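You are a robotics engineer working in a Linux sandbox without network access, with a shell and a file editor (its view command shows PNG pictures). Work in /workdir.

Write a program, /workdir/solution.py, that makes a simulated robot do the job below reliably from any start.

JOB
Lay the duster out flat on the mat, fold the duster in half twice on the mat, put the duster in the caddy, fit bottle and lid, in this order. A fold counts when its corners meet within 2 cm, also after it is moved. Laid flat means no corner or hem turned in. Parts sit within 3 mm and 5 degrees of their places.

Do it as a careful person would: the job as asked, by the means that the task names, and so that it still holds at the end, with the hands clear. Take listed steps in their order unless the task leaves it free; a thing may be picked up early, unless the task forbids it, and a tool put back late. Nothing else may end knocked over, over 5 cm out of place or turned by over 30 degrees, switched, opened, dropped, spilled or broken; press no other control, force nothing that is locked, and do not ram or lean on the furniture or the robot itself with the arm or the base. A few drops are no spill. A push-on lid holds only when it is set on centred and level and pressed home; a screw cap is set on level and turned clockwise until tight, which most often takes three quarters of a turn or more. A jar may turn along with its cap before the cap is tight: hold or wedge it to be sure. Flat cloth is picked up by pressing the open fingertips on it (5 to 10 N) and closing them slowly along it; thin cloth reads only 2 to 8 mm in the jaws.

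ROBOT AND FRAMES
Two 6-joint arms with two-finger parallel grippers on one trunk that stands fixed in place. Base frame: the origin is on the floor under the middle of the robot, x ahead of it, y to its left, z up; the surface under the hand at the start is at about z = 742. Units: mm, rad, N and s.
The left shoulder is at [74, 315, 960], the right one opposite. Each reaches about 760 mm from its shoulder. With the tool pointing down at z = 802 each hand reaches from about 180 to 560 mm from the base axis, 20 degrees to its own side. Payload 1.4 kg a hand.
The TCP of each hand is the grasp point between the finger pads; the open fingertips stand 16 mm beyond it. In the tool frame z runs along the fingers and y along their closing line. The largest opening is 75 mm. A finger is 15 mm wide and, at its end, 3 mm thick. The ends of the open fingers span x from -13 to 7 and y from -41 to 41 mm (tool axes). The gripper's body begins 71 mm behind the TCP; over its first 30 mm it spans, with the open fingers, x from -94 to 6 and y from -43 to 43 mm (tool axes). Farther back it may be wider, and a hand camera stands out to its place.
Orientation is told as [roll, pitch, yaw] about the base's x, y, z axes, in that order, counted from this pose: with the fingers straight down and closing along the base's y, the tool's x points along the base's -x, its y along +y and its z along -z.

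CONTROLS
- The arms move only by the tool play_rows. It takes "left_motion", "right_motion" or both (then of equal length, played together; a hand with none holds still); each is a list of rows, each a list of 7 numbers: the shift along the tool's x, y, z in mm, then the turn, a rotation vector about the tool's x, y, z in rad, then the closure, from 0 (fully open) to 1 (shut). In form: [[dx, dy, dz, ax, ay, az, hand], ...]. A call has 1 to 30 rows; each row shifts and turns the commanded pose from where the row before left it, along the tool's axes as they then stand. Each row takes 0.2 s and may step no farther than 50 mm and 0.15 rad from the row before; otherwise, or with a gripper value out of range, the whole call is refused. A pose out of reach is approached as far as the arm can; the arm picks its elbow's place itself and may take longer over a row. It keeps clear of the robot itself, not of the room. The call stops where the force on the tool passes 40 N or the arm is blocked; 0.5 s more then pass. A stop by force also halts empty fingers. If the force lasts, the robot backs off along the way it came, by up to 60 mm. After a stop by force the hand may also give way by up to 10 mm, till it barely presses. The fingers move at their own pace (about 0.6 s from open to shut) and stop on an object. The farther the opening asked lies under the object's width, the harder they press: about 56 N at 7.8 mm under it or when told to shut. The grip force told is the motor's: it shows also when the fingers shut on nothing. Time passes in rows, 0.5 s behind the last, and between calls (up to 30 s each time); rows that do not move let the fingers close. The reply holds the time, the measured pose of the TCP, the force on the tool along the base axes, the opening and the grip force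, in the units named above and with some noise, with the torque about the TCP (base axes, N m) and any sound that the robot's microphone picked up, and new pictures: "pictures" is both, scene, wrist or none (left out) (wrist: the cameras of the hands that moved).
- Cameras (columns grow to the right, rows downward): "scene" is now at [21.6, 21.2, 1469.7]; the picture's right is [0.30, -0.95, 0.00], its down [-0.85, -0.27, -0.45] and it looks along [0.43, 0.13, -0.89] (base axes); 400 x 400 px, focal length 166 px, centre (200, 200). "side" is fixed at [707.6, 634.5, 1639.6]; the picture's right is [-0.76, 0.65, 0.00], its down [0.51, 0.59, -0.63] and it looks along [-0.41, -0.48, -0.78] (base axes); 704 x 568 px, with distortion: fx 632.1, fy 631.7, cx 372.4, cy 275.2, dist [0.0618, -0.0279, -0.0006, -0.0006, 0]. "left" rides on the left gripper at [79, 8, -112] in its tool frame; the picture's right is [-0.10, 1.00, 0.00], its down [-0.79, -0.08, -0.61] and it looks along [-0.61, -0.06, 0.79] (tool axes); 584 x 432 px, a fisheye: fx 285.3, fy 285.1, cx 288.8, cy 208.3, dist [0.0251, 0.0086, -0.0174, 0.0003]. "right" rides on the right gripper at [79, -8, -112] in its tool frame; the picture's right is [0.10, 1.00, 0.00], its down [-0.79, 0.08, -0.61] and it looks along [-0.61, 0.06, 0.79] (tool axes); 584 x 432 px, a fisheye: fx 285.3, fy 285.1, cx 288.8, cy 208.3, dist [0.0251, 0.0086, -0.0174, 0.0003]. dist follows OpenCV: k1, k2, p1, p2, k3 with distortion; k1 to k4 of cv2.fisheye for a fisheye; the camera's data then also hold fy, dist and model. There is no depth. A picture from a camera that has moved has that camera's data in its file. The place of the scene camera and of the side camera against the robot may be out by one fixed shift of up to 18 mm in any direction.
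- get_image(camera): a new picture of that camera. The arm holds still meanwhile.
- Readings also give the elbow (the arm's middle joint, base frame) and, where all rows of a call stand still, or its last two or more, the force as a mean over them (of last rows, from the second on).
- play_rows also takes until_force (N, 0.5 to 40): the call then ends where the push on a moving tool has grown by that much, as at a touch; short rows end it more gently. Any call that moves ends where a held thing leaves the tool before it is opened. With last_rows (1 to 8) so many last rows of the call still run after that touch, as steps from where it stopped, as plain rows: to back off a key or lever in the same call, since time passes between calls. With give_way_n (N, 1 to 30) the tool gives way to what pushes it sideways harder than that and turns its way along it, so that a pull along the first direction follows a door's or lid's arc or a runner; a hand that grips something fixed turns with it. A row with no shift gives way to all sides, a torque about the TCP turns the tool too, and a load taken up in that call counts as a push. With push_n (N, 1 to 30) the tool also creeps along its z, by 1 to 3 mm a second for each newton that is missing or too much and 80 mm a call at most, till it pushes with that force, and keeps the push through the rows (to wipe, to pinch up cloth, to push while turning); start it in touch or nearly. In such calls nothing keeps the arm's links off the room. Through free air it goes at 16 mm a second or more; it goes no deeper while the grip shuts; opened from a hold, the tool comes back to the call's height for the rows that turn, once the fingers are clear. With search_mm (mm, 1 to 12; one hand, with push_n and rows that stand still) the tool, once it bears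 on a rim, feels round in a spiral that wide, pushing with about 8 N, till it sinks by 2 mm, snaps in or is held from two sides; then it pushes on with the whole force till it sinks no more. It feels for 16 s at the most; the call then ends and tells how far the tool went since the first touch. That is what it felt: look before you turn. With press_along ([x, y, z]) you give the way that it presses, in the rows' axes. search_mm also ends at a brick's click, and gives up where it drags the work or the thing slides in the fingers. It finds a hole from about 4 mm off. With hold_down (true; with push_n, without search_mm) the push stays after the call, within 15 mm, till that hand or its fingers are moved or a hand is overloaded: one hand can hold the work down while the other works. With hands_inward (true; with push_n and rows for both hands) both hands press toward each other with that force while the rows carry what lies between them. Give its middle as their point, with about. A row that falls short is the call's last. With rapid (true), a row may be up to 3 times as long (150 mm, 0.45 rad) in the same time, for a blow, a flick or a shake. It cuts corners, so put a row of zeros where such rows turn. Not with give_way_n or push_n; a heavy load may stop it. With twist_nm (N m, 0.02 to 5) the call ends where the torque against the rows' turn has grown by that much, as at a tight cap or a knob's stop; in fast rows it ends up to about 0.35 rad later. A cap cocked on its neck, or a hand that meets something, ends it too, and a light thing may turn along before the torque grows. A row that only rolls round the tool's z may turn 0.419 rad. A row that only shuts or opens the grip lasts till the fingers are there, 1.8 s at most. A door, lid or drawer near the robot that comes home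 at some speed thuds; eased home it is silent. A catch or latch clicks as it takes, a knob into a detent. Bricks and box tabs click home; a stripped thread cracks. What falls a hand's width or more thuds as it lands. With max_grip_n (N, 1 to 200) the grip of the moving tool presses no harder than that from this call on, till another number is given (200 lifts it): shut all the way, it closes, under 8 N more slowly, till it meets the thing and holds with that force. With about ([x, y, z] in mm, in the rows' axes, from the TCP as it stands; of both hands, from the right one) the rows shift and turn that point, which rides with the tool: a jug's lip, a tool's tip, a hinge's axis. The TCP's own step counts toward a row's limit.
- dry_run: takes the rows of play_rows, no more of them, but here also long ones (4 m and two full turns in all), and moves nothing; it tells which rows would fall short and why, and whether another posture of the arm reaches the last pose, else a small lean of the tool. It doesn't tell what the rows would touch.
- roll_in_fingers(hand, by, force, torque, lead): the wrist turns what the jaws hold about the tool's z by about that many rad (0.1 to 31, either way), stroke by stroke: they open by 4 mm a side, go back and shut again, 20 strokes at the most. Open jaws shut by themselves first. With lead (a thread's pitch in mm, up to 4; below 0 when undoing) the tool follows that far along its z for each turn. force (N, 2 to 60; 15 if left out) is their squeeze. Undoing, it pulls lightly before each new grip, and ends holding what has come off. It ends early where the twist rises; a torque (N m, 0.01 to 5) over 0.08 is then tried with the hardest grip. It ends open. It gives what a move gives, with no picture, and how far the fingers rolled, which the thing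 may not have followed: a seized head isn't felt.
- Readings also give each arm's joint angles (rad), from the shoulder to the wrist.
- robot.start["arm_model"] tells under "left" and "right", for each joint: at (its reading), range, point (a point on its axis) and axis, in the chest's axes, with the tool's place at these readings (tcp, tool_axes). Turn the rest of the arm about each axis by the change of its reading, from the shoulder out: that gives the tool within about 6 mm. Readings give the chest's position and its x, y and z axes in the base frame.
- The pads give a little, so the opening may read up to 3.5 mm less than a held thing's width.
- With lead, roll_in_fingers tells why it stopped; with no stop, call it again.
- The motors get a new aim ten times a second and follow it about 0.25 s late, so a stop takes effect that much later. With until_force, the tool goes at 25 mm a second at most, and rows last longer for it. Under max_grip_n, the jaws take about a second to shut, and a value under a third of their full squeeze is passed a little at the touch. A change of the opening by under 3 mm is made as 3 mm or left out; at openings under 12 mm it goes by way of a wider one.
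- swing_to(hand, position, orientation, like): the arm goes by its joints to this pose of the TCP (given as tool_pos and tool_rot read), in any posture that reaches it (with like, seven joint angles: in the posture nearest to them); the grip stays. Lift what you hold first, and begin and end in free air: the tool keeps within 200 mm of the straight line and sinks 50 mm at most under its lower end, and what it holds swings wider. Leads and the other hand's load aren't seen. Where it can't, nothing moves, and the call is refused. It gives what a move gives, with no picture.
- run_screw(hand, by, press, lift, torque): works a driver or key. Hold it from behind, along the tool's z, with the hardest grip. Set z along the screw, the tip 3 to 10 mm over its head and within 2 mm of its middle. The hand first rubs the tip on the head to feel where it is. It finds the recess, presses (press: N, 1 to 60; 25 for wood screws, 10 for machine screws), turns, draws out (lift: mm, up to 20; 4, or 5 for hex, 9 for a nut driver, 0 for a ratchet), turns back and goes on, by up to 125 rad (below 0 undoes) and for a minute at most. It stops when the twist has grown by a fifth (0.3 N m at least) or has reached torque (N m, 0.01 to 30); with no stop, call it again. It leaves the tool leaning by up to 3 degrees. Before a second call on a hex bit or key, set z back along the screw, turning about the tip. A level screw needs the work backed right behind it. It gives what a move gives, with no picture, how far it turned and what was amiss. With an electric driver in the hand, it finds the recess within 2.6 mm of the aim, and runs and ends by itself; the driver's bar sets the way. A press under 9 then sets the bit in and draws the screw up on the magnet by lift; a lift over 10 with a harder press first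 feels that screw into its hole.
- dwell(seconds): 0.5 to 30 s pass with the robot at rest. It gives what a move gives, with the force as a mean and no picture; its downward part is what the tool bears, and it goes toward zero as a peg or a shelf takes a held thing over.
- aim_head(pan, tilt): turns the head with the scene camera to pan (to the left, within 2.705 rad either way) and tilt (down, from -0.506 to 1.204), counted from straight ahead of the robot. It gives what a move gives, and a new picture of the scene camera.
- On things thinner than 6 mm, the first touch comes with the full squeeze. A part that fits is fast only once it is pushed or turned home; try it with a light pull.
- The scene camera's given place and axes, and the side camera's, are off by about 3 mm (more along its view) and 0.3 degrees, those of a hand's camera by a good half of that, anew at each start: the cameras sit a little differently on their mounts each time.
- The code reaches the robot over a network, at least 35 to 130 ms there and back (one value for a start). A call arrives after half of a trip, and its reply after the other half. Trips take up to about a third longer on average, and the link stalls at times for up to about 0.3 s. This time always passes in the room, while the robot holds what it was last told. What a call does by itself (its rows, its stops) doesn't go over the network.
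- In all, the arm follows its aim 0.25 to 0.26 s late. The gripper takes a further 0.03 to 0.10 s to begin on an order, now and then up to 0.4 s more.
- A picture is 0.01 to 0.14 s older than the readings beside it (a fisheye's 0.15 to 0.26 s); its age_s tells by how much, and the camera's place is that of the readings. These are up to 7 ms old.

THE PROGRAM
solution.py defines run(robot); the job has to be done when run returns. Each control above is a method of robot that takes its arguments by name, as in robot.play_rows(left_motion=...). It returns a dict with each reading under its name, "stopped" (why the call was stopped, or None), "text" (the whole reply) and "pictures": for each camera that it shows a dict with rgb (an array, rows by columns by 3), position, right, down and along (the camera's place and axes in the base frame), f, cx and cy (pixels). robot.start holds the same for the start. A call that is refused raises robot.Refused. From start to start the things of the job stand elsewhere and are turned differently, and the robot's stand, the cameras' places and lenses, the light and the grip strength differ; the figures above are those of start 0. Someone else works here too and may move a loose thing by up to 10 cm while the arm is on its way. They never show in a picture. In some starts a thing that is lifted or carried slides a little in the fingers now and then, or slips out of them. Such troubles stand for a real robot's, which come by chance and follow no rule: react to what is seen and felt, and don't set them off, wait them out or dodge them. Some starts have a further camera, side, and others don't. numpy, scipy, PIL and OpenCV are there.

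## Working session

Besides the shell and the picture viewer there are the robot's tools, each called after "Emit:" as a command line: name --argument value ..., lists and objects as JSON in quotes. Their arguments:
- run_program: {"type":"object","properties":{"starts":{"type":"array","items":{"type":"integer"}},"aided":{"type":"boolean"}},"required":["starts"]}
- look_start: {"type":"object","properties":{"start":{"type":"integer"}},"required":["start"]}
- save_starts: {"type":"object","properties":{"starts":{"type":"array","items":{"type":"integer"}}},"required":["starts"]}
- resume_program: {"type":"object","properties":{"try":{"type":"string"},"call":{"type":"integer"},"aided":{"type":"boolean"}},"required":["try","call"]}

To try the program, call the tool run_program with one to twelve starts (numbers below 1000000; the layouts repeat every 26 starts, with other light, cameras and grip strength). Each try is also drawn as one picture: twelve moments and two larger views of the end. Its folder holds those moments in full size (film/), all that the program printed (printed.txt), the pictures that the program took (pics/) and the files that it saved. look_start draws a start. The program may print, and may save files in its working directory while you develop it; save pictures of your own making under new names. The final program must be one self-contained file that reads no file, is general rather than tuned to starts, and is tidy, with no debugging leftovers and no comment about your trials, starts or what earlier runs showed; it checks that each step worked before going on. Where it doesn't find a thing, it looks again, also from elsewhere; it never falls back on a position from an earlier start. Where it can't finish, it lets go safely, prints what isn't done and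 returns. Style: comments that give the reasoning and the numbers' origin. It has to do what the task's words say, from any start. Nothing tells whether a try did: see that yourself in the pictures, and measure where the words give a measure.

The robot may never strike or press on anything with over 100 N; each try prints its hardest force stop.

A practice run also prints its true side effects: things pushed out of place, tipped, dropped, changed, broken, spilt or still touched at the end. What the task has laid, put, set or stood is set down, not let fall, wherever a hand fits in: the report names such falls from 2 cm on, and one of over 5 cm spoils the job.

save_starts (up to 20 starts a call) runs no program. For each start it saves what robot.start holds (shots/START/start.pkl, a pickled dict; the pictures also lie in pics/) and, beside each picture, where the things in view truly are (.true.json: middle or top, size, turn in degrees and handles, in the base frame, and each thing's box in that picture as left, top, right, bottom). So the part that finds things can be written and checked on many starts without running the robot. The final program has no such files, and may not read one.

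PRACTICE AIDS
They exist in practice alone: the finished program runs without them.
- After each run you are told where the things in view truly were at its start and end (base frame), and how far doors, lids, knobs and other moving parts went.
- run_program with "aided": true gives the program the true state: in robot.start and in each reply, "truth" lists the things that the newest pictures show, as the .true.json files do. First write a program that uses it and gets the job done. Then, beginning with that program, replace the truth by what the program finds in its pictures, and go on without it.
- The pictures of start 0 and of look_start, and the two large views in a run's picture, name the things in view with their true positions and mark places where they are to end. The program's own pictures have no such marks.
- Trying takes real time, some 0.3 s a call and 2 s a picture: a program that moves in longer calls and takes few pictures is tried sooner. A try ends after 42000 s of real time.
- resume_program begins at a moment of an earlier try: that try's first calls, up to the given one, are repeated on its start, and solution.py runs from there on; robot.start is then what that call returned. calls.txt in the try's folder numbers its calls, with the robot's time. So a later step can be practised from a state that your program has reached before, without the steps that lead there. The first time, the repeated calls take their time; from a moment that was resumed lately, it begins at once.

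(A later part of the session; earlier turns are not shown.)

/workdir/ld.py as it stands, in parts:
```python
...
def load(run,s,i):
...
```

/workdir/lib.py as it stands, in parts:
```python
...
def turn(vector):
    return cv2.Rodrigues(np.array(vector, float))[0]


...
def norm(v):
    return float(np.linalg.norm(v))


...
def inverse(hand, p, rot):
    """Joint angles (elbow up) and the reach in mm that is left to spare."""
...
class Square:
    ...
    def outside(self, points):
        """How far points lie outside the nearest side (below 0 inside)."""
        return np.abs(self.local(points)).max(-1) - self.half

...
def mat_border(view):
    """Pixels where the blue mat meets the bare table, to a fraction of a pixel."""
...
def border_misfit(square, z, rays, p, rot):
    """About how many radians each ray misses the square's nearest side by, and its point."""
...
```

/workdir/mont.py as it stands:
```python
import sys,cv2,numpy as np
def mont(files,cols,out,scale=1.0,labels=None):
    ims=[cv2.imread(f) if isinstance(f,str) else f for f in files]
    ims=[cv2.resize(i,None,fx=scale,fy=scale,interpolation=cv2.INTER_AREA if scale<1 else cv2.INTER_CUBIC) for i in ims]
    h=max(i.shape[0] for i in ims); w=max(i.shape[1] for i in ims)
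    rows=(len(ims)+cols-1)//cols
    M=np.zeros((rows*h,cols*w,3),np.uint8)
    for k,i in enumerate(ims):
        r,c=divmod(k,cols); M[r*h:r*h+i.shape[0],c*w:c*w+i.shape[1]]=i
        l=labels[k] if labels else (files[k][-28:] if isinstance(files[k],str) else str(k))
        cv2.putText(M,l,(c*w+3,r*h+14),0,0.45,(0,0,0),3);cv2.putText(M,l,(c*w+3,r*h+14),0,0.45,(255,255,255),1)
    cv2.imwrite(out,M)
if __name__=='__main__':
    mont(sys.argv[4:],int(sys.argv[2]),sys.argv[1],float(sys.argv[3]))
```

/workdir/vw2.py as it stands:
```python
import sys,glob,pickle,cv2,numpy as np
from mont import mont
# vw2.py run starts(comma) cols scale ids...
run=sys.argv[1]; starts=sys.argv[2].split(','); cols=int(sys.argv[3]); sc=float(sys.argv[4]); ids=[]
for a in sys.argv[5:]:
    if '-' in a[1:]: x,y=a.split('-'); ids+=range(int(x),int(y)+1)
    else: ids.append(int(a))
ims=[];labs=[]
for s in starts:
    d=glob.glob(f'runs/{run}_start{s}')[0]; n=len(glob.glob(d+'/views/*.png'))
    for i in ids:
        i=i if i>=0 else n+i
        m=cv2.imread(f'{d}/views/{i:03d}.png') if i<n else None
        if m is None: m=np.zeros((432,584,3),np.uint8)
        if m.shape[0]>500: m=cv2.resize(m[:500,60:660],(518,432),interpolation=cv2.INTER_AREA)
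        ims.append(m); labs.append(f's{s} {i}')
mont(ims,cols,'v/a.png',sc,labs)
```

View /workdir/v/a.png

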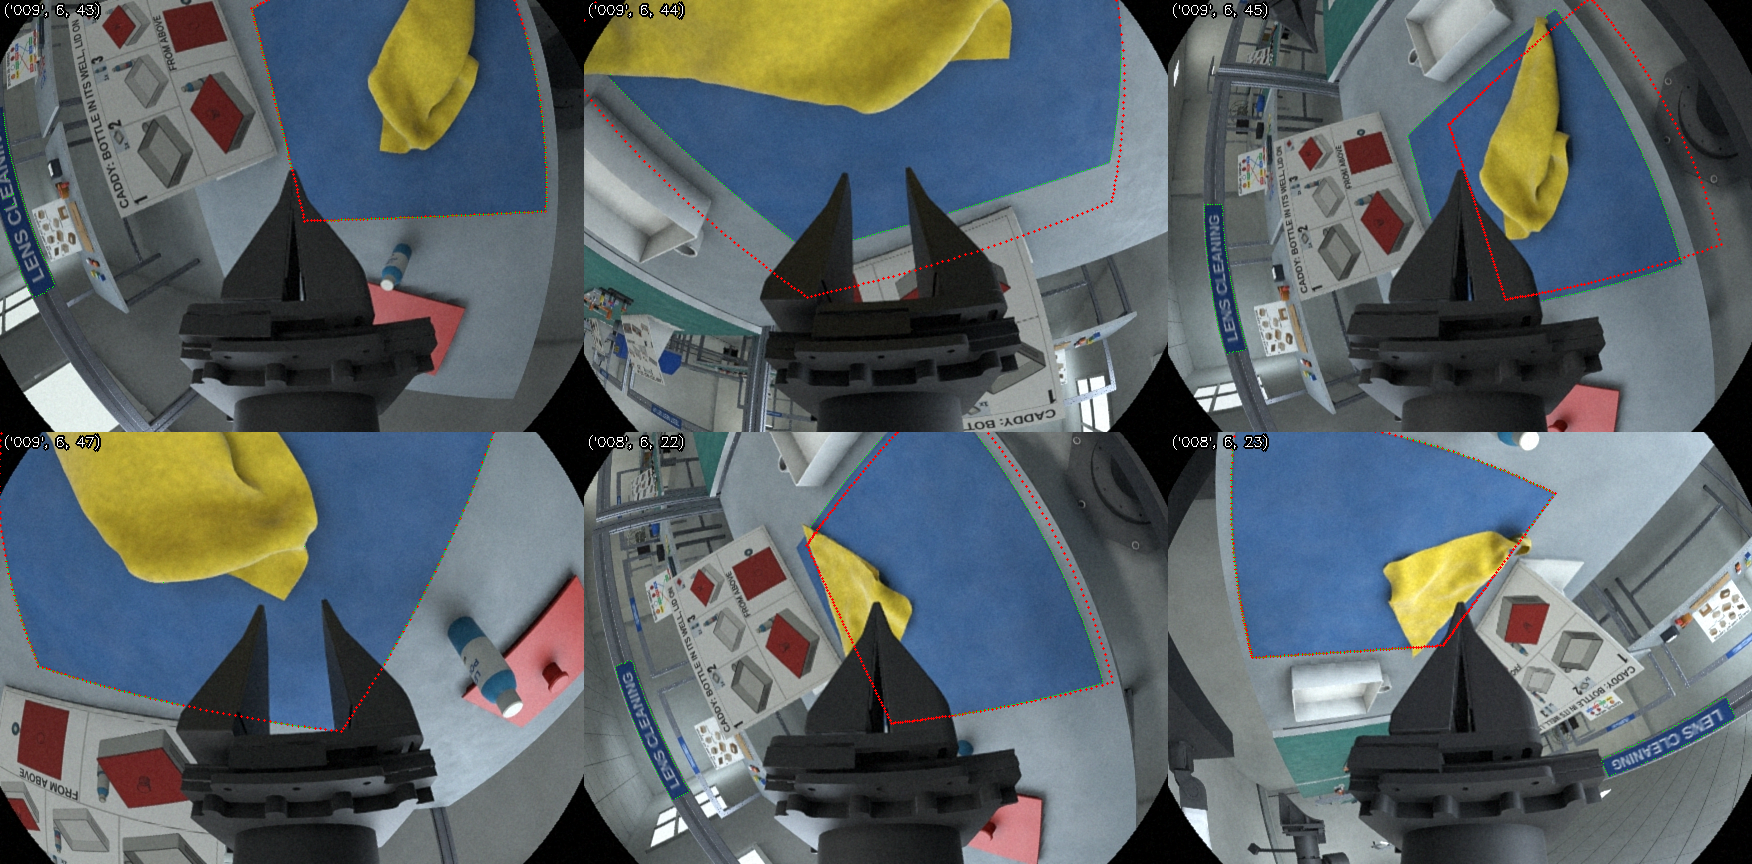

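```bash
cd /workdir; cat > t15.py <<'E'
from ld import *
np.set_printoptions(precision=3,suppress=True,linewidth=160)
def refit(v):
    rays=v.rays(mat_border(v)); rays=rays[np.abs(v.mat.outside(border_misfit(v.mat,742,rays,v.p,v.rot)[1]))<130]
    off,mount=v.tool[1].T@(v.p-v.tool[0]),v.tool[1].T@v.rot
    f=lambda x:285*border_misfit(v.mat,742,rays,v.tool[0]+x[:3]+turn(x[3:])@v.tool[1]@off,turn(x[3:])@v.tool[1]@mount)[0]
    x=np.zeros(6)
    for sc in (30,10,3,1): x=least_squares(lambda x:np.r_[f(x),x[:3]/50],x,loss='cauchy',f_scale=sc,x_scale=[1,1,1,.003,.003,.003]).x
    r=f(x); return x,(np.abs(r)<.8).sum(),len(r),np.mean(r>2.5)
for r,s,i in [('009',0,27),('009',0,36),('009',10,30),('009',3,10),('009',5,9),('009',5,10),('009',6,9),('009',6,32),('009',6,36),('009',6,41),('009',6,44),('009',6,45),('008',6,22)]:
    v=load(r,s,i); x,n,m,o=refit(v); q=inverse(v.hand,*v.tool)[0]; q1=inverse(v.hand,v.tool[0]+x[:3],turn(x[3:])@v.tool[1])[0]
    j=i-1
    while getattr(load(r,s,j),'hand','')!=v.hand: j-=1
    print(r,s,i,v.label,n,m,round(o,2),'dx',x[:3].round(0),(x[3:]*57).round(1),'dq',q1-q,'q',q.round(2),'prev',inverse(v.hand,*load(r,s,j).tool)[0].round(2))
E
python3 t15.py
```

```text
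009 0 27 pinch 148 330 0.21 dx [ 10. -44.  -6.] [ 3.   2.1 -3.8] dq [ 0.103  0.156 -0.243  0.14   0.035  0.038] q [ 0.3   0.72  1.43  0.99  1.57 -0.64] prev [ 0.21  0.67  0.91  1.38  1.64 -0.75]
009 0 36 pinch 279 307 0.03 dx [ 160. -121.  -95.] [25.9 11.7 39.8] dq [-0.542  0.484 -0.541 -0.008 -1.145 -0.722] q [0.84 1.13 0.78 0.7  2.11 0.73] prev [0.45 0.36 1.49 0.71 0.99 1.49]
009 10 30 look_at 280 280 0.0 dx [-11.   6. -25.] [1.9 4.6 0.1] dq [-0.004  0.001  0.084  0.002 -0.004 -0.002] q [ 0.44  0.29  1.12  1.39  1.59 -1.16] prev [0.34 0.55 1.73 0.86 1.58 1.24]
009 3 10 look_at 0 0 nan dx [0. 0. 0.] [0. 0. 0.] dq [0. 0. 0. 0. 0. 0.] q [0.2  0.56 1.2  0.95 1.81 1.35] prev [-0.15  0.52  1.27  0.87  1.35  1.73]
009 5 9 look_at 15 15 0.0 dx [-6. -2.  3.] [ 0.1 -1.4 -0.2] dq [-0.02  -0.016  0.02  -0.001 -0.025 -0.024] q [-1.26  0.39  1.55  1.08  1.07  1.32] prev [-0.75  0.37  1.52  1.17  1.19  1.26]
009 5 10 look_at 0 0 nan dx [0. 0. 0.] [0. 0. 0.] dq [0. 0. 0. 0. 0. 0.] q [-1.36  0.17  1.82  1.2   1.51  0.67] prev [-1.26  0.39  1.55  1.08  1.07  1.32]
009 6 9 look_at 300 302 0.0 dx [-30.  12. -40.] [1.8 7.5 0.2] dq [-0.01  -0.002  0.134 -0.    -0.002 -0.008] q [ 0.25  0.59  1.29  0.88  2.02 -1.32] prev [ 0.11  0.98  0.86  0.93  2.4  -1.17]
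009 6 32 pinch 271 326 0.16 dx [2. 1. 5.] [-0.4 -1.1  0.1] dq [-0.004 -0.029  0.034 -0.027 -0.001 -0.002] q [0.34 1.01 0.85 1.14 1.59 0.2 ] prev [ 0.01 -0.22  2.    0.7   0.73  1.24]
009 6 36 look_at 269 269 0.0 dx [-18.   4. -44.] [ 2.1  6.3 -0. ] dq [ 0.003 -0.007  0.136 -0.012  0.005  0.   ] q [ 0.27  0.51  0.97  1.07  1.4  -1.45] prev [0.34 1.01 0.85 1.14 1.59 0.2 ]
009 6 41 pinch 158 495 0.26 dx [149. -40. -17.] [ 12.4  29.1 -12.8] dq [ 0.013  0.862 -1.328  1.015  0.083 -0.194] q [ 0.35  0.64  1.57  0.93  1.57 -0.73] prev [ 0.53 -0.03  1.88  0.51  1.52 -1.6 ]
009 6 44 pinch 255 256 0.0 dx [17. -8. 28.] [-3.2 -5.6  0. ] dq [-0.003 -0.066  0.014 -0.061 -0.002 -0.002] q [0.51 1.07 0.8  1.15 1.58 0.13] prev [0.19 0.2  1.47 0.93 1.27 1.58]
009 6 45 look_at 256 257 0.0 dx [-20. -13. -33.] [2.1 7.  0.1] dq [ 0.066 -0.014  0.096  0.     0.062  0.058] q [ 0.01 -0.21  2.04  0.71  0.74  1.23] prev [0.51 1.07 0.8  1.15 1.58 0.13]
008 6 22 look_at 242 242 0.0 dx [-4. -3. -6.] [1.4 1.7 0.1] dq [ 0.025  0.009 -0.004  0.025  0.029  0.013] q [ 0.3  -0.32  2.36  0.41  1.13  1.38] prev [ 0.65  0.78  1.45  0.92  1.57 -0.64]
numpy/_core/fromnumeric.py:3860: RuntimeWarning: Mean of empty slice.
  return _methods._mean(a, axis=axis, dtype=dtype,
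numpy/_core/_methods.py:144: RuntimeWarning: invalid value encountered in scalar divide
  ret = ret.dtype.type(ret / rcount)
```

```bash
cd /workdir; cat > t16.py <<'E'
from ld import *
import os
np.set_printoptions(precision=1,suppress=True,linewidth=160)
for s in range(12):
  n=len(glob.glob(f'runs/009_start{s}/views/*.png')); O={'left':[],'right':[]}
  for i in range(n):
    dd=pickle.load(open(f'runs/009_start{s}/views/{i:03d}.pkl','rb'))[0]
    if 'tool' in dd: O[dd['hand']].append((i,dd['support'],dd['tool'][1].T@(dd['p']-dd['tool'][0]),dd['surprise']))
  for h in O:
    med=np.median([o[2] for o in O[h]],axis=0)
    print(s,h,[(i,sup,round(norm(o-med),1),round(norm(x[:3]))) for i,sup,o,x in O[h] if norm(o-med)>1.0])
E
python3 t16.py
```

```text
0 left [(52, 270, 1.3, 3)]
0 right [(3, 237, 1.0, 5), (22, 207, 1.4, 2), (23, 251, 1.1, 4), (26, 255, 1.2, 3), (33, 363, 2.0, 1), (35, 193, 1.5, 1), (36, 0, 1.5, 0), (39, 270, 1.4, 1), (47, 200, 1.2, 1)]
1 left []
1 right [(12, 138, 1.3, 3), (35, 260, 1.4, 2), (44, 333, 1.4, 2)]
2 left []
2 right []
3 left [(16, 332, 1.0, 2)]
3 right [(12, 199, 1.1, 2), (15, 176, 1.1, 3), (36, 258, 1.3, 0), (45, 305, 1.1, 1)]
4 left [(45, 229, 1.5, 3)]
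4 right [(12, 179, 1.0, 4), (38, 301, 1.2, 0), (44, 348, 1.6, 1), (46, 232, 1.2, 2)]
5 left [(48, 0, 1.1, 0)]
5 right [(32, 215, 1.2, 2), (36, 136, 3.6, 2), (40, 51, 1.7, 0), (42, 50, 2.1, 2), (49, 0, 5.7, 0)]
6 left [(24, 253, 1.7, 4), (36, 0, 1.1, 0)]
6 right [(1, 308, 1.0, 16), (25, 267, 1.1, 0)]
7 left []
7 right [(3, 287, 1.1, 10), (17, 278, 1.3, 2), (23, 252, 1.3, 1), (35, 229, 1.8, 1), (40, 399, 1.1, 2), (47, 314, 1.5, 2)]
8 left []
8 right [(22, 350, 1.3, 2), (32, 354, 2.3, 1)]
9 left [(18, 212, 1.1, 3)]
9 right []
10 left []
10 right [(45, 350, 1.1, 1)]
11 left []
11 right [(16, 261, 1.4, 4), (22, 234, 1.1, 2), (49, 336, 1.3, 1)]
```

```bash
cd /workdir
python3 - <<'E'
import json,glob
import numpy as np
for s in range(26):
    T={}
    for f in glob.glob(f'/workdir/shots/{s}/pics/*.true.json'):
        for t in json.load(open(f))['things']: T[t['name']+('T' if 'top' in t else '')]=t
    m=np.array(T['matT']['top'][:2]); b=T.get('polish bottle'); l=T.get('caddy lid')
    f=lambda t:(t['centre'][:2],int(np.hypot(t['centre'][0]-60,t['centre'][1]-300)),(np.array(t['centre'][:2])-m).astype(int).tolist(),t['yaw']) if t else None
    print(s,m,'bottle',f(b),'lid',f(l),'apart',int(np.linalg.norm(np.subtract(b['centre'],l['centre'])[:2])) if b and l else '',T['caddyT']['yaw'])
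E
python3 vw2.py 009 0,5,9 4 0.8 7 9 10 11 | cat; grep -m16 view runs/009_start0/dev.txt | cut -c1-50
```

```text
0 [380. 100.] bottle ([534.0, 366.0], 478, [154, 266], 109.0) lid ([282.0, 457.0], 271, [-98, 357], -96.0) apart 267 -90.0
1 [480. 100.] bottle ([554.0, 347.0], 496, [74, 247], 99.0) lid ([420.0, 531.0], 427, [-60, 431], -156.0) apart 227 -90.0
2 [480. 100.] bottle ([553.0, 457.0], 517, [73, 357], -142.0) lid ([397.0, 516.0], 400, [-83, 416], -178.0) apart 166 -90.0
3 [380. -50.] bottle ([560.0, 243.0], 503, [180, 293], -115.0) lid ([325.0, 324.0], 266, [-55, 374], -91.0) apart 248 -90.0
4 [430.   0.] bottle ([546.0, 307.0], 486, [116, 307], -159.0) lid ([359.0, 375.0], 308, [-71, 375], -109.0) apart 198 -90.0
5 [380. 150.] bottle ([290.0, 602.0], 379, [-90, 452], 86.0) lid ([307.0, 418.0], 273, [-73, 268], 178.0) apart 184 -90.0
6 [480.  50.] bottle ([507.0, 321.0], 447, [27, 271], 44.0) lid ([517.0, 499.0], 498, [37, 449], 166.0) apart 178 -90.0
7 [380. 100.] bottle ([583.0, 399.0], 532, [203, 299], 11.0) lid ([336.0, 450.0], 314, [-44, 350], 46.0) apart 252 -90.0
8 [430.  50.] bottle ([706.0, 302.0], 646, [276, 252], 102.0) lid ([423.0, 431.0], 385, [-7, 381], 166.0) apart 311 -90.0
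9 [530. 150.] bottle ([708.0, 423.0], 659, [178, 273], 168.0) lid ([445.0, 467.0], 419, [-85, 317], -143.0) apart 266 -90.0
10 [480. 100.] bottle ([564.0, 494.0], 540, [84, 394], -88.0) lid ([418.0, 580.0], 454, [-62, 480], -96.0) apart 169 -90.0
11 [530. 100.] bottle ([754.0, 393.0], 700, [224, 293], 179.0) lid ([492.0, 443.0], 455, [-38, 343], -14.0) apart 266 -90.0
12 [480. 150.] bottle ([736.0, 417.0], 686, [256, 267], -101.0) lid ([421.0, 558.0], 443, [-59, 408], -118.0) apart 345 -90.0
13 [480.   0.] bottle ([612.0, 278.0], 552, [132, 278], 95.0) lid ([407.0, 299.0], 347, [-73, 299], -157.0) apart 206 -90.0
14 [430.   0.] bottle ([546.0, 336.0], 487, [116, 336], 2.0) lid ([388.0, 395.0], 341, [-42, 395], -14.0) apart 168 -90.0
15 [480. 100.] bottle ([472.0, 334.0], 413, [-8, 234], -104.0) lid ([461.0, 491.0], 444, [-19, 391], 84.0) apart 157 -90.0
16 [480.   0.] bottle ([635.0, 290.0], 575, [155, 290], 38.0) lid ([473.0, 371.0], 419, [-7, 371], 98.0) apart 181 -90.0
17 [480. 100.] bottle ([624.0, 383.0], 570, [144, 283], 105.0) lid ([438.0, 506.0], 430, [-42, 406], -176.0) apart 222 -90.0
18 [480.   0.] bottle ([536.0, 274.0], 476, [56, 274], -32.0) lid ([487.0, 455.0], 454, [7, 455], -69.0) apart 187 -90.0
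19 [380. -50.] bottle ([385.0, 191.0], 342, [5, 241], -104.0) lid ([412.0, 375.0], 359, [32, 425], 144.0) apart 185 -90.0
20 [430. 100.] bottle ([505.0, 457.0], 471, [75, 357], -162.0) lid ([334.0, 409.0], 294, [-96, 309], 177.0) apart 177 -90.0
21 [430. 150.] bottle ([611.0, 562.0], 610, [181, 412], 89.0) lid ([383.0, 462.0], 361, [-47, 312], -89.0) apart 248 -90.0
22 [430. -50.] bottle ([705.0, 241.0], 647, [275, 291], -111.0) lid ([374.0, 264.0], 316, [-56, 314], -84.0) apart 331 -90.0
23 [480.  50.] bottle ([590.0, 370.0], 534, [110, 320], -10.0) lid ([399.0, 454.0], 372, [-81, 404], -177.0) apart 208 -90.0
24 [480.  50.] bottle ([493.0, 309.0], 433, [13, 259], 132.0) lid ([482.0, 474.0], 456, [2, 424], 161.0) apart 165 -90.0
25 [380.   0.] bottle ([563.0, 372.0], 508, [183, 372], 135.0) lid ([355.0, 411.0], 315, [-25, 411], -108.0) apart 211 -90.0
[4 11s] view 0 look_at left 366 [ 4.9 -6.  -2.1  2
[5 11s] view 1 look_at right 348 [ 3.2 -4.2 -0.1  
[7 17s] view 2 look_at left 393 [ 0.8 -1.4 -1.1 -0
[8 17s] view 3 look_at right 237 [-3.5 -3.  -0.9  
[10 24s] view 4 scene   [[461, 108, 743], [478, 26
[11 26s] view 5 scene   [[461, 108, 743], [478, 26
[13 29s] view 6 look_at left 159 [-1.5 -1.1 -0.3  
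[15 33s] view 7 look_at left 136 [-1.4  0.5  0.1 -
[17 37s] view 8 look_at left 121 [-0.   0.2  0.2 -
[19 41s] view 9 look_at left 256 [-0.3 -0.5 -0.1  
[21 44s] view 10 look_at left 299 [ 0.3 -0.5 -0.3 
[23 49s] view 11 look_at right 211 [-1.6  0.1 -0.1
[25 52s] view 12 look_at right 165 [-0.9  2.1  0.8
[28 58s] view 13 look_at left 248 [-0.1  0.4  0.3 
[29 58s] view 14 look_at right 358 [ 0.2  1.4 -0.3
[32 67s] view 15 pinch left 262 [-1.9 -0.1 -1.4 -0
```

View /workdir/v/a.png

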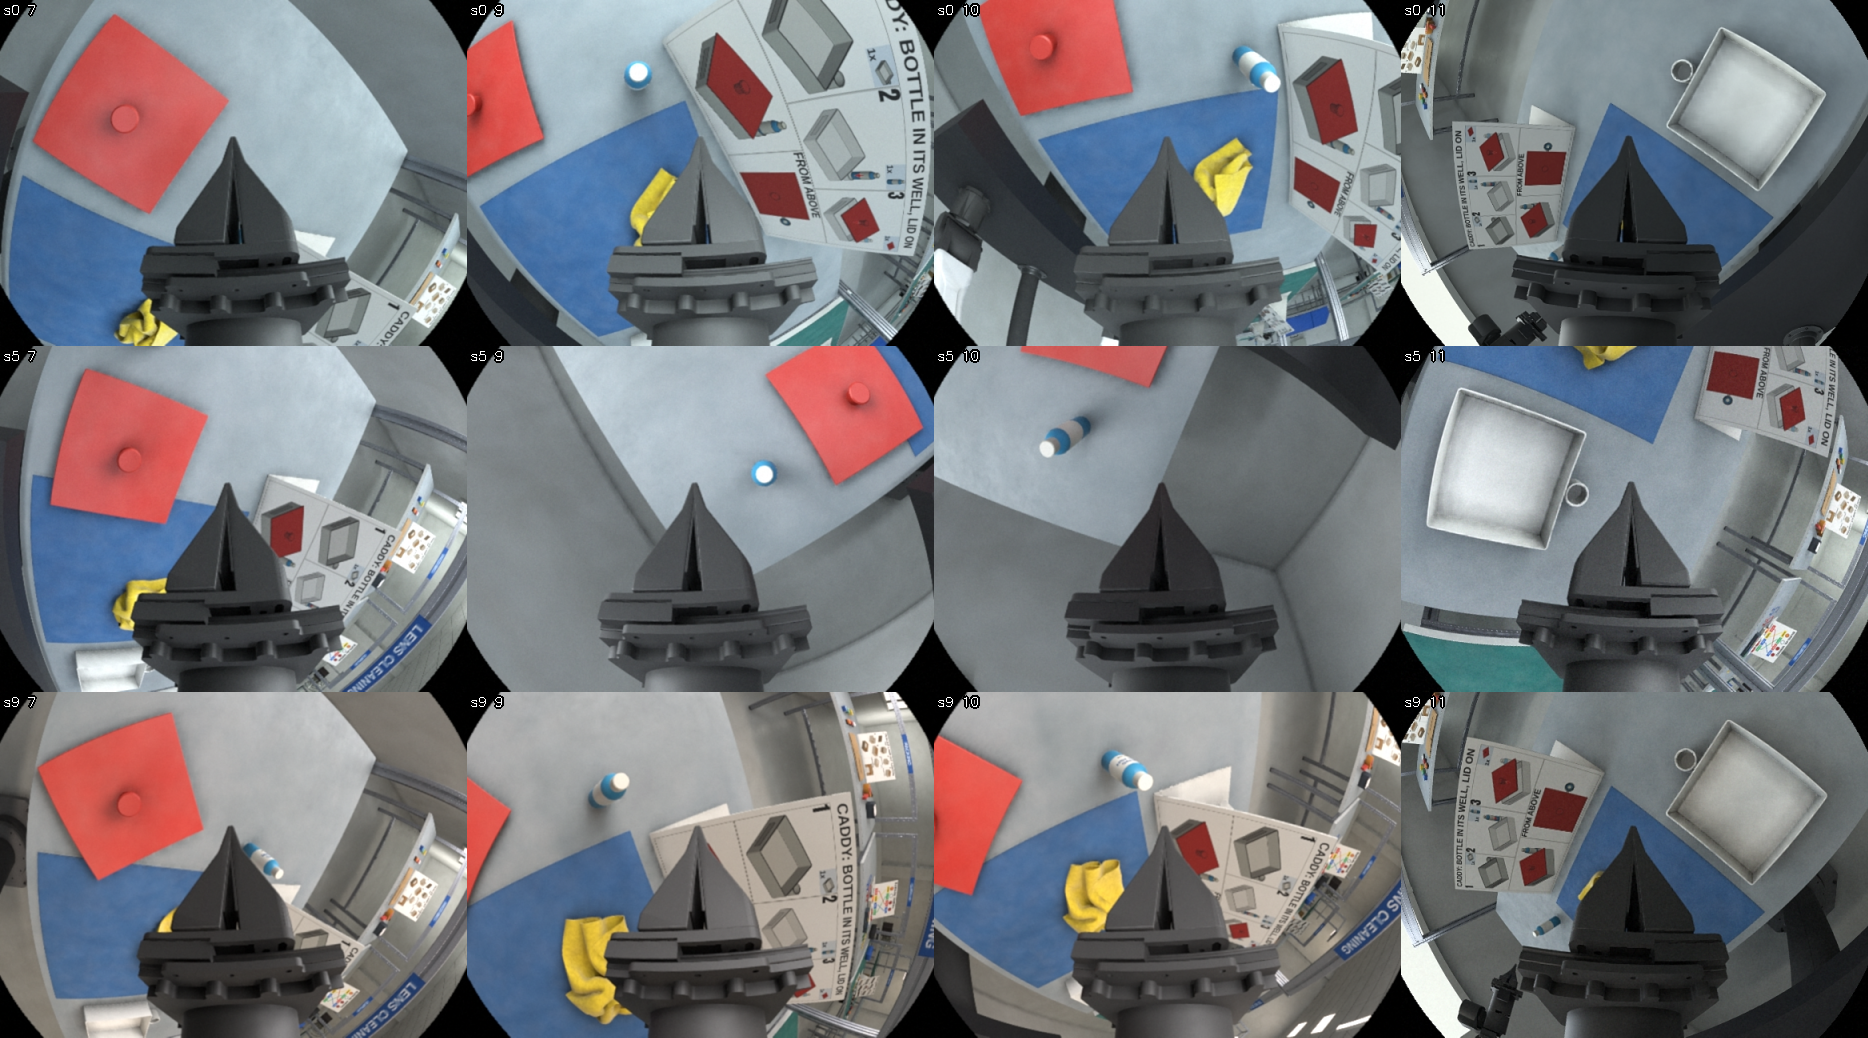

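```bash
cd /workdir; ls; wc -l src/*.py
```

```text
build.sh
caldata.pkl
e1.py
e2.py
e3.py
e4.py
kin.py
ld.py
lib.py
mock.py
mont.py
mot0.py
pics
runs
rv.py
shots
show_truth.py
solution.py
src
start0
t1.py
t10.py
t11.py
t12.py
t13.py
t14.py
t15.py
t16.py
t2.py
t3.py
t4.py
t5.py
t6.py
t7.py
t8.py
t9.py
v
vis.py
vw.py
vw2.py
   66 src/dev.py
  195 src/p1_geometry.py
  162 src/p2_camera.py
  348 src/p3_arm.py
  120 src/p4_looking.py
  149 src/p5_cloth_sight.py
  341 src/p6_cloth_work.py
 1381 total
```

```bash
cd /workdir; cat src/p1_geometry.py src/p2_camera.py
```

```text
import re

import cv2
import numpy as np
from scipy import ndimage
from scipy.optimize import least_squares
from scipy.spatial.transform import Rotation

# ----------------------------------------------------------------------------
# Geometry and kinematics (mm, rad)
# ----------------------------------------------------------------------------

MAT_Z = 742.0       # top of the mat, from the task
TABLE_Z = 740.0     # the mat is 2 mm thick
MAT_HALF = 210.0    # the mat is 420 mm square
TIP = 16.0          # the fingertips stand this far beyond the TCP
OPENING = 75.0
UP = np.array([0.0, 0.0, 1.0])
FINGERS_DOWN = np.diag([-1.0, 1.0, -1.0])   # tool axes at roll = pitch = yaw = 0
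SIDE = {"left": 1, "right": -1}
OTHER = {"left": "right", "right": "left"}

# Joint ranges of robot.start["arm_model"] (its third joint is locked and left
# out), less a margin for the friction lead that is added to every command.
JOINT_MIN = np.array([-2.50, -1.45, 0.10, -1.49, 0.10, -2.00])
JOINT_MAX = np.array([2.50, 2.00, 2.95, 1.49, 3.04, 2.00])


class Failed(Exception):
    """A step cannot be finished; the text says why."""


class Knocked(Failed):
    """The robot stopped a move because the arm met something."""


def turn(vector):
    return cv2.Rodrigues(np.array(vector, float))[0]


def turn_vector(matrix):
    return Rotation.from_matrix(matrix).as_rotvec()


def norm(v):
    return float(np.linalg.norm(v))


def unit(v):
    return np.asarray(v, float) / max(norm(v), 1e-9)


def heading(v):
    return float(np.arctan2(v[1], v[0]))


def along(angle):
    return np.array([np.cos(angle), np.sin(angle)])


def wrap(angle, period=2 * np.pi):
    return (angle + period / 2) % period - period / 2


def at(xy, z):
    return np.array([xy[0], xy[1], z], float)


def cross2(a, b):
    return a[..., 0] * b[..., 1] - a[..., 1] * b[..., 0]


def arm_base(hand):
    """Where the first joint's upright axis passes the shoulder's height."""
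    return np.array([60.0, 300.0 * SIDE[hand], 960.0])


def forward(hand, q):
    """TCP, tool axes, and a point and the axis of each joint.

    The link lengths are the distances between the axes in arm_model."""
    s = SIDE[hand]
    links = [((0, 0, 0), (0, 0, -s), q[0]),
             ((20, 0, 0), (0, 1, 0), q[1]),
             ((0, 0, 264), (0, 1, 0), q[2] - np.pi / 2),
             ((245, 0, 60), (0, 1, 0), q[3]),
             ((74, 0, 0), (0, 0, s), q[4] - np.pi / 2),
             ((0, 0, 0), (-s, 0, 0), q[5])]
    p, rot, points, axes = arm_base(hand), np.eye(3), [], []
    for offset, axis, angle in links:
        p = p + rot @ offset
        points.append(p)
        axes.append(rot @ axis)
        rot = rot @ turn(np.multiply(axis, angle))
    tool = rot @ np.array([[0, 0, 1], [0, 1, 0], [-1, 0, 0]])
    return p + rot @ (166.3, 0, -44), tool, np.array(points), np.array(axes)


def inverse(hand, p, rot):
    """Joint angles (elbow up) and the reach in mm that is left to spare."""
    s = SIDE[hand]
    wrist = p - 44 * rot[:, 0] - 166.3 * rot[:, 2] - arm_base(hand)
    azimuth = heading(wrist)
    out = at(along(azimuth), 0)
    across = np.array([-out[1], out[0], 0.0])
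    z = rot[:, 2]
    pitch = np.arctan2(-z[2], z @ out)
    r = np.hypot(*wrist[:2]) - 20 - 74 * np.cos(pitch)
    h = wrist[2] + 74 * np.sin(pitch)
    upper, fore, span = 264.0, np.hypot(245, 60), np.hypot(r, h)
    bend = np.arccos(np.clip((span**2 - upper**2 - fore**2) / (2 * upper * fore), -1, 1))
    shoulder = np.arctan2(r, h) - np.arctan2(fore * np.sin(bend), upper + fore * np.cos(bend))
    elbow = bend + np.arctan2(60, 245)
    x0 = -np.sin(pitch) * out - np.cos(pitch) * UP
    y0 = np.array([z[1] * x0[2] - z[2] * x0[1], z[2] * x0[0] - z[0] * x0[2], z[0] * x0[1] - z[1] * x0[0]])
    roll = np.arctan2(rot[:, 0] @ y0, rot[:, 0] @ x0)
    q = [-s * azimuth, shoulder, elbow, pitch - shoulder - elbow + np.pi / 2,
         np.pi / 2 + s * np.arcsin(np.clip(z @ across, -1, 1)), -s * roll]
    return np.array(q), upper + fore - span


def reaches(hand, p, rot, spare=14.0, margin=0.07):
    """The margins cover the few mm and degrees by which the true arm differs."""
    q, left = inverse(hand, p, rot)
    return left >= spare and np.all(q >= JOINT_MIN + margin) and np.all(q <= JOINT_MAX - margin)


# Balls that cover a hand, as x, y, z in the tool's axes and radius: from the task's
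# figures for the fingers, body and camera, and the pictures for the rest.
HAND_BALLS = np.array([(-8, 0, -22, 24), (-24, 0, -55, 38), (-44, 0, -88, 52), (-44, 52, -80, 26),
                       (-44, -52, -80, 26), (-44, 0, -135, 40), (35, 0, -118, 22), (84, 0, -116, 24)], float)


def balls(hand, q):
    """Balls that cover the hand, wrist and arm at these joint angles: x, y, z, radius."""
    p, rot, points, axes = forward(hand, q)
    shoulder, elbow, wrist, last = points[1:5]
    arm = [last, last + 62 * SIDE[hand] * axes[4]] + [*np.linspace(wrist, elbow, 5), (shoulder + elbow) / 2, shoulder]
    return np.vstack([np.c_[p + HAND_BALLS[:, :3] @ rot.T, HAND_BALLS[:, 3]], np.c_[arm, np.full(len(arm), 44.0)]])


def gap(a, b):
    """The least distance between two sets of balls."""
    return float((np.linalg.norm(a[:, None, :3] - b[:, :3], axis=2) - a[:, None, 3] - b[:, 3]).min())


def bearing(hand, p):
    return heading(np.asarray(p)[:2] - arm_base(hand)[:2])


def facing(yaw, pitch=0.0):
    """Fingers down, closing across the heading `yaw`, then swung forward by `pitch`.

    The hand's camera is at the back and looks along that heading."""
    return turn(yaw * UP) @ turn([0, -pitch, 0]) @ FINGERS_DOWN


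class Stance:
    """Where the middle of the fingertips is (x = -3, z = 16 in the tool) and how the hand faces."""

    def __init__(self, tips, yaw, pitch=0.0):
        self.tips, self.yaw, self.pitch = np.array(tips, float), float(yaw), float(pitch)

    def moved(self, shift):
        return Stance(self.tips + shift, self.yaw, self.pitch)

    def raised_to(self, z):
        return Stance(at(self.tips, z), self.yaw, self.pitch)

    def leant(self, hand, lean):
        rot = turn(at(lean * along(bearing(hand, self.tips) - np.pi / 2), 0)) @ facing(self.yaw, self.pitch)
        return self.tips - rot @ (-3, 0, TIP), rot

    def lean(self, hand):
        """How far the hand must swing away from its shoulder to get there; None if it cannot."""
        for high in np.arange(0, 1.75, 0.1):
            if reaches(hand, *self.leant(hand, high)):
                low = max(high - 0.1, 0)
                for _ in range(5 if high else 0):
                    middle = (low + high) / 2
                    low, high = (low, middle) if reaches(hand, *self.leant(hand, middle)) else (middle, high)
                return high
        return None

    def pose(self, hand):
        lean = self.lean(hand)
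        if lean is None:    # as near as the arm gets
            lean = max(np.arange(0, 1.55, 0.1), key=lambda a: inverse(hand, *self.leant(hand, a))[1])
        return self.leant(hand, lean)


def wrist_yaw(hand, tips, yaw, most=1.8):
    """The yaw nearest to `yaw` that the last joint allows at this place."""
    home = bearing(hand, tips)
    return home + float(np.clip(wrap(yaw - home), -most, most))


# ----------------------------------------------------------------------------
# Cameras and colours
# ----------------------------------------------------------------------------

class View:
    """One picture with its lens and its place."""

    def __init__(self, picture):
        self.rgb = np.asarray(picture["rgb"])
        self.p = np.array(picture["position"], float)
        axes = np.array([picture["right"], picture["down"], picture["along"]], float)
        self.rot = Rotation.from_matrix(axes.T).as_matrix()
        self.focal = np.array([picture["f"], picture.get("fy", picture["f"])], float)
        self.centre = np.array([picture["cx"], picture["cy"]], float) - 0.5   # pixel middles are whole numbers here
        self.fisheye = np.array(picture["dist"][:4]) if picture.get("model") == "fisheye" else None
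        self.smooth = cv2.GaussianBlur(self.rgb.astype(np.float32), (0, 0), 0.7)
        # Shares of red, green and blue don't depend on the light; the 20 calms the noise in the dark.
        self.share = self.smooth / (self.smooth.sum(2, keepdims=True) + 20)

    def _stretch(self, theta):
        return 1 + sum(k * theta ** (2 * i + 2) for i, k in enumerate(self.fisheye))

    def rays(self, uv):
        """Unit rays of pixels, in the camera's axes."""
        m = (np.reshape(uv, (-1, 2)) - self.centre) / self.focal
        radius = np.maximum(np.hypot(*m.T), 1e-9)
        theta = np.arctan(radius)
        if self.fisheye is not None:
            for _ in range(8):
                theta = radius / self._stretch(theta)
        return np.c_[m * (np.sin(theta) / radius)[:, None], np.cos(theta)]

    def project(self, points):
        c = (np.reshape(points, (-1, 3)) - self.p) @ self.rot
        radius = np.maximum(np.hypot(c[:, 0], c[:, 1]), 1e-9)
        theta = np.minimum(np.arctan2(radius, c[:, 2]), 1.4)
        out = np.tan(theta) if self.fisheye is None else theta * self._stretch(theta)
        return c[:, :2] * (out / radius)[:, None] * self.focal + self.centre

    def on_plane(self, uv, z):
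        d = self.rays(uv) @ self.rot.T
        return self.p + d * ((z - self.p[2]) / np.minimum(d[:, 2], -0.02))[:, None]

    def inside(self, uv, border=3):
        """In the frame and, for a fisheye, in its image circle (radius about 305 px)."""
        rows, cols = self.rgb.shape[:2]
        ok = np.all((uv >= border) & (uv <= np.array([cols, rows]) - 1 - border), axis=-1)
        return ok & (np.linalg.norm(uv - self.centre, axis=-1) < 300 - border)

    # The mat has about 0.3 more blue than red in its shares, the bluish-grey table under 0.08.
    def blue(self):
        r, g, b = np.moveaxis(self.share, 2, 0)
        return (b - r > 0.16) & (b - g > 0.07)

    def yellowness(self):
        """About 0.3 on the duster, 0 on anything grey, below 0 on the mat and the lid."""
        r, g, b = np.moveaxis(self.share, 2, 0)
        return np.minimum(r, g) - b - np.maximum(r - g - 0.1, 0)

    def yellow(self):
        return self.yellowness() > 0.11

    def red(self):
        r, g, b = np.moveaxis(self.share, 2, 0)
        return (r - g > 0.10) & (g - b < 0.06)

    def grey(self):
        return np.ptp(self.share, axis=2) < 0.12


def hand_camera(hand):
    """Place and axes of a hand's camera in its tool frame, as the task gives them."""
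    s = SIDE[hand]
    axes = np.array([[-0.10 * s, 1.0, 0.0], [-0.79, -0.08 * s, -0.61], [-0.61, -0.06 * s, 0.79]])
    return np.array([79.0, 8.0 * s, -112.0]), Rotation.from_matrix(axes.T).as_matrix()


def behind_gripper(uv, width):
    """Which pixels of a hand's picture its own gripper may hide (outline read off the pictures)."""
    across, v = np.abs(uv[..., 0] - 290), uv[..., 1]
    inner = width * 0.98   # the fingertips part by about 2 px for each mm of opening
    finger = (v > 155) & (across > 0.85 * inner - 8) & (across < inner + 14 + (v - 155) * (0.6 + width / 220))
    return finger | ((v > 285) & (across < 215))


def sample(image, uv):
    return ndimage.map_coordinates(image, [uv[..., 1], uv[..., 0]], order=1, mode="nearest")


def blobs(mask, least):
    """The connected parts of a mask with at least so many pixels, largest first."""
    count, labels, stats, _ = cv2.connectedComponentsWithStats(mask.astype(np.uint8))
    order = sorted(range(1, count), key=lambda i: -stats[i, cv2.CC_STAT_AREA])
    return [labels == i for i in order if stats[i, cv2.CC_STAT_AREA] >= least]


def outline(mask, step=2):
    """Points on the outer border of a mask, with their outward normals."""
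    contours, _ = cv2.findContours(mask.astype(np.uint8), cv2.RETR_EXTERNAL, cv2.CHAIN_APPROX_NONE)
    uv = np.vstack([c[::step, 0] for c in contours] + [np.zeros((0, 2))]).astype(float)
    soft = cv2.GaussianBlur(mask.astype(np.float32), (0, 0), 2.5)
    normal = -np.c_[sample(cv2.Sobel(soft, -1, 1, 0), uv), sample(cv2.Sobel(soft, -1, 0, 1), uv)]
    return uv, normal / (np.linalg.norm(normal, axis=1, keepdims=True) + 1e-9)


def sharpen_edge(image, uv, normal):
    """Moves border points along their normals to where `image` rises most."""
    steps = np.arange(-3.5, 4.6, 0.5)
    profile = sample(image, uv[:, None] + steps[:, None] * normal[:, None])
    rise = np.maximum(np.diff(profile, axis=1), 0) ** 2
    return uv + normal * ((rise @ (steps[1:] - 0.25)) / (rise.sum(1) + 1e-9))[:, None]


class Square:
    """A level square: the mat, the caddy's rim, the lid or the flat duster."""

    def __init__(self, centre, yaw, half):
        self.centre, self.yaw, self.half = np.array(centre[:2], float), float(yaw), float(half)
        self.axes = np.array([along(yaw), along(yaw + np.pi / 2)])

    def local(self, points):
        return (np.asarray(points)[..., :2] - self.centre) @ self.axes.T

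    def place(self, local):
        return self.centre + np.asarray(local, float) @ self.axes

    def outside(self, points):
        """How far points lie outside the nearest side (below 0 inside)."""
        return np.abs(self.local(points)).max(-1) - self.half

    def side_of(self, points):
        """0 to 3 for the side that each point lies at."""
        q = self.local(points)
        return np.where(np.abs(q[:, 0]) > np.abs(q[:, 1]), 2 * (q[:, 0] < 0), 1 + 2 * (q[:, 1] < 0))

    def corners(self):
        return self.place(self.half * np.array([[-1, -1], [1, -1], [1, 1], [-1, 1]]))


def mat_border(view):
    """Pixels where the blue mat meets the bare table, to a fraction of a pixel."""
    blue = cv2.morphologyEx(view.blue().astype(np.uint8), cv2.MORPH_OPEN, np.ones((3, 3)))
    parts = blobs(blue, 0.003 * blue.size)
    if not parts:
        return np.zeros((0, 2))
    uv, normal = outline(np.any(parts, axis=0), 2 if view.fisheye is not None else 1)
    beyond, within, red = uv + 4 * normal, uv - 4 * normal, view.smooth[..., 0]
    ok = view.inside(beyond) & (sample(view.grey().astype(np.float32), beyond) > 0.9)
    ok &= sample(red, beyond) > 1.35 * sample(red, within) + 5   # the table is lighter, the gripper darker
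    return sharpen_edge(0.6 * red + 0.4 * view.smooth[..., 1], uv[ok], normal[ok])


def border_misfit(square, z, rays, p, rot):
    """About how many radians each ray misses the square's nearest side by, and its point."""
    d = rays @ rot.T
    dive = np.minimum(d[:, 2], -0.05)
    length = (z - p[2]) / dive
    points = p + d * length[:, None]
    crossing = np.sum(d[:, :2] * square.axes[square.side_of(points) % 2], axis=1)
    return square.outside(points) / length * -dive / np.hypot(dive, crossing), points
```

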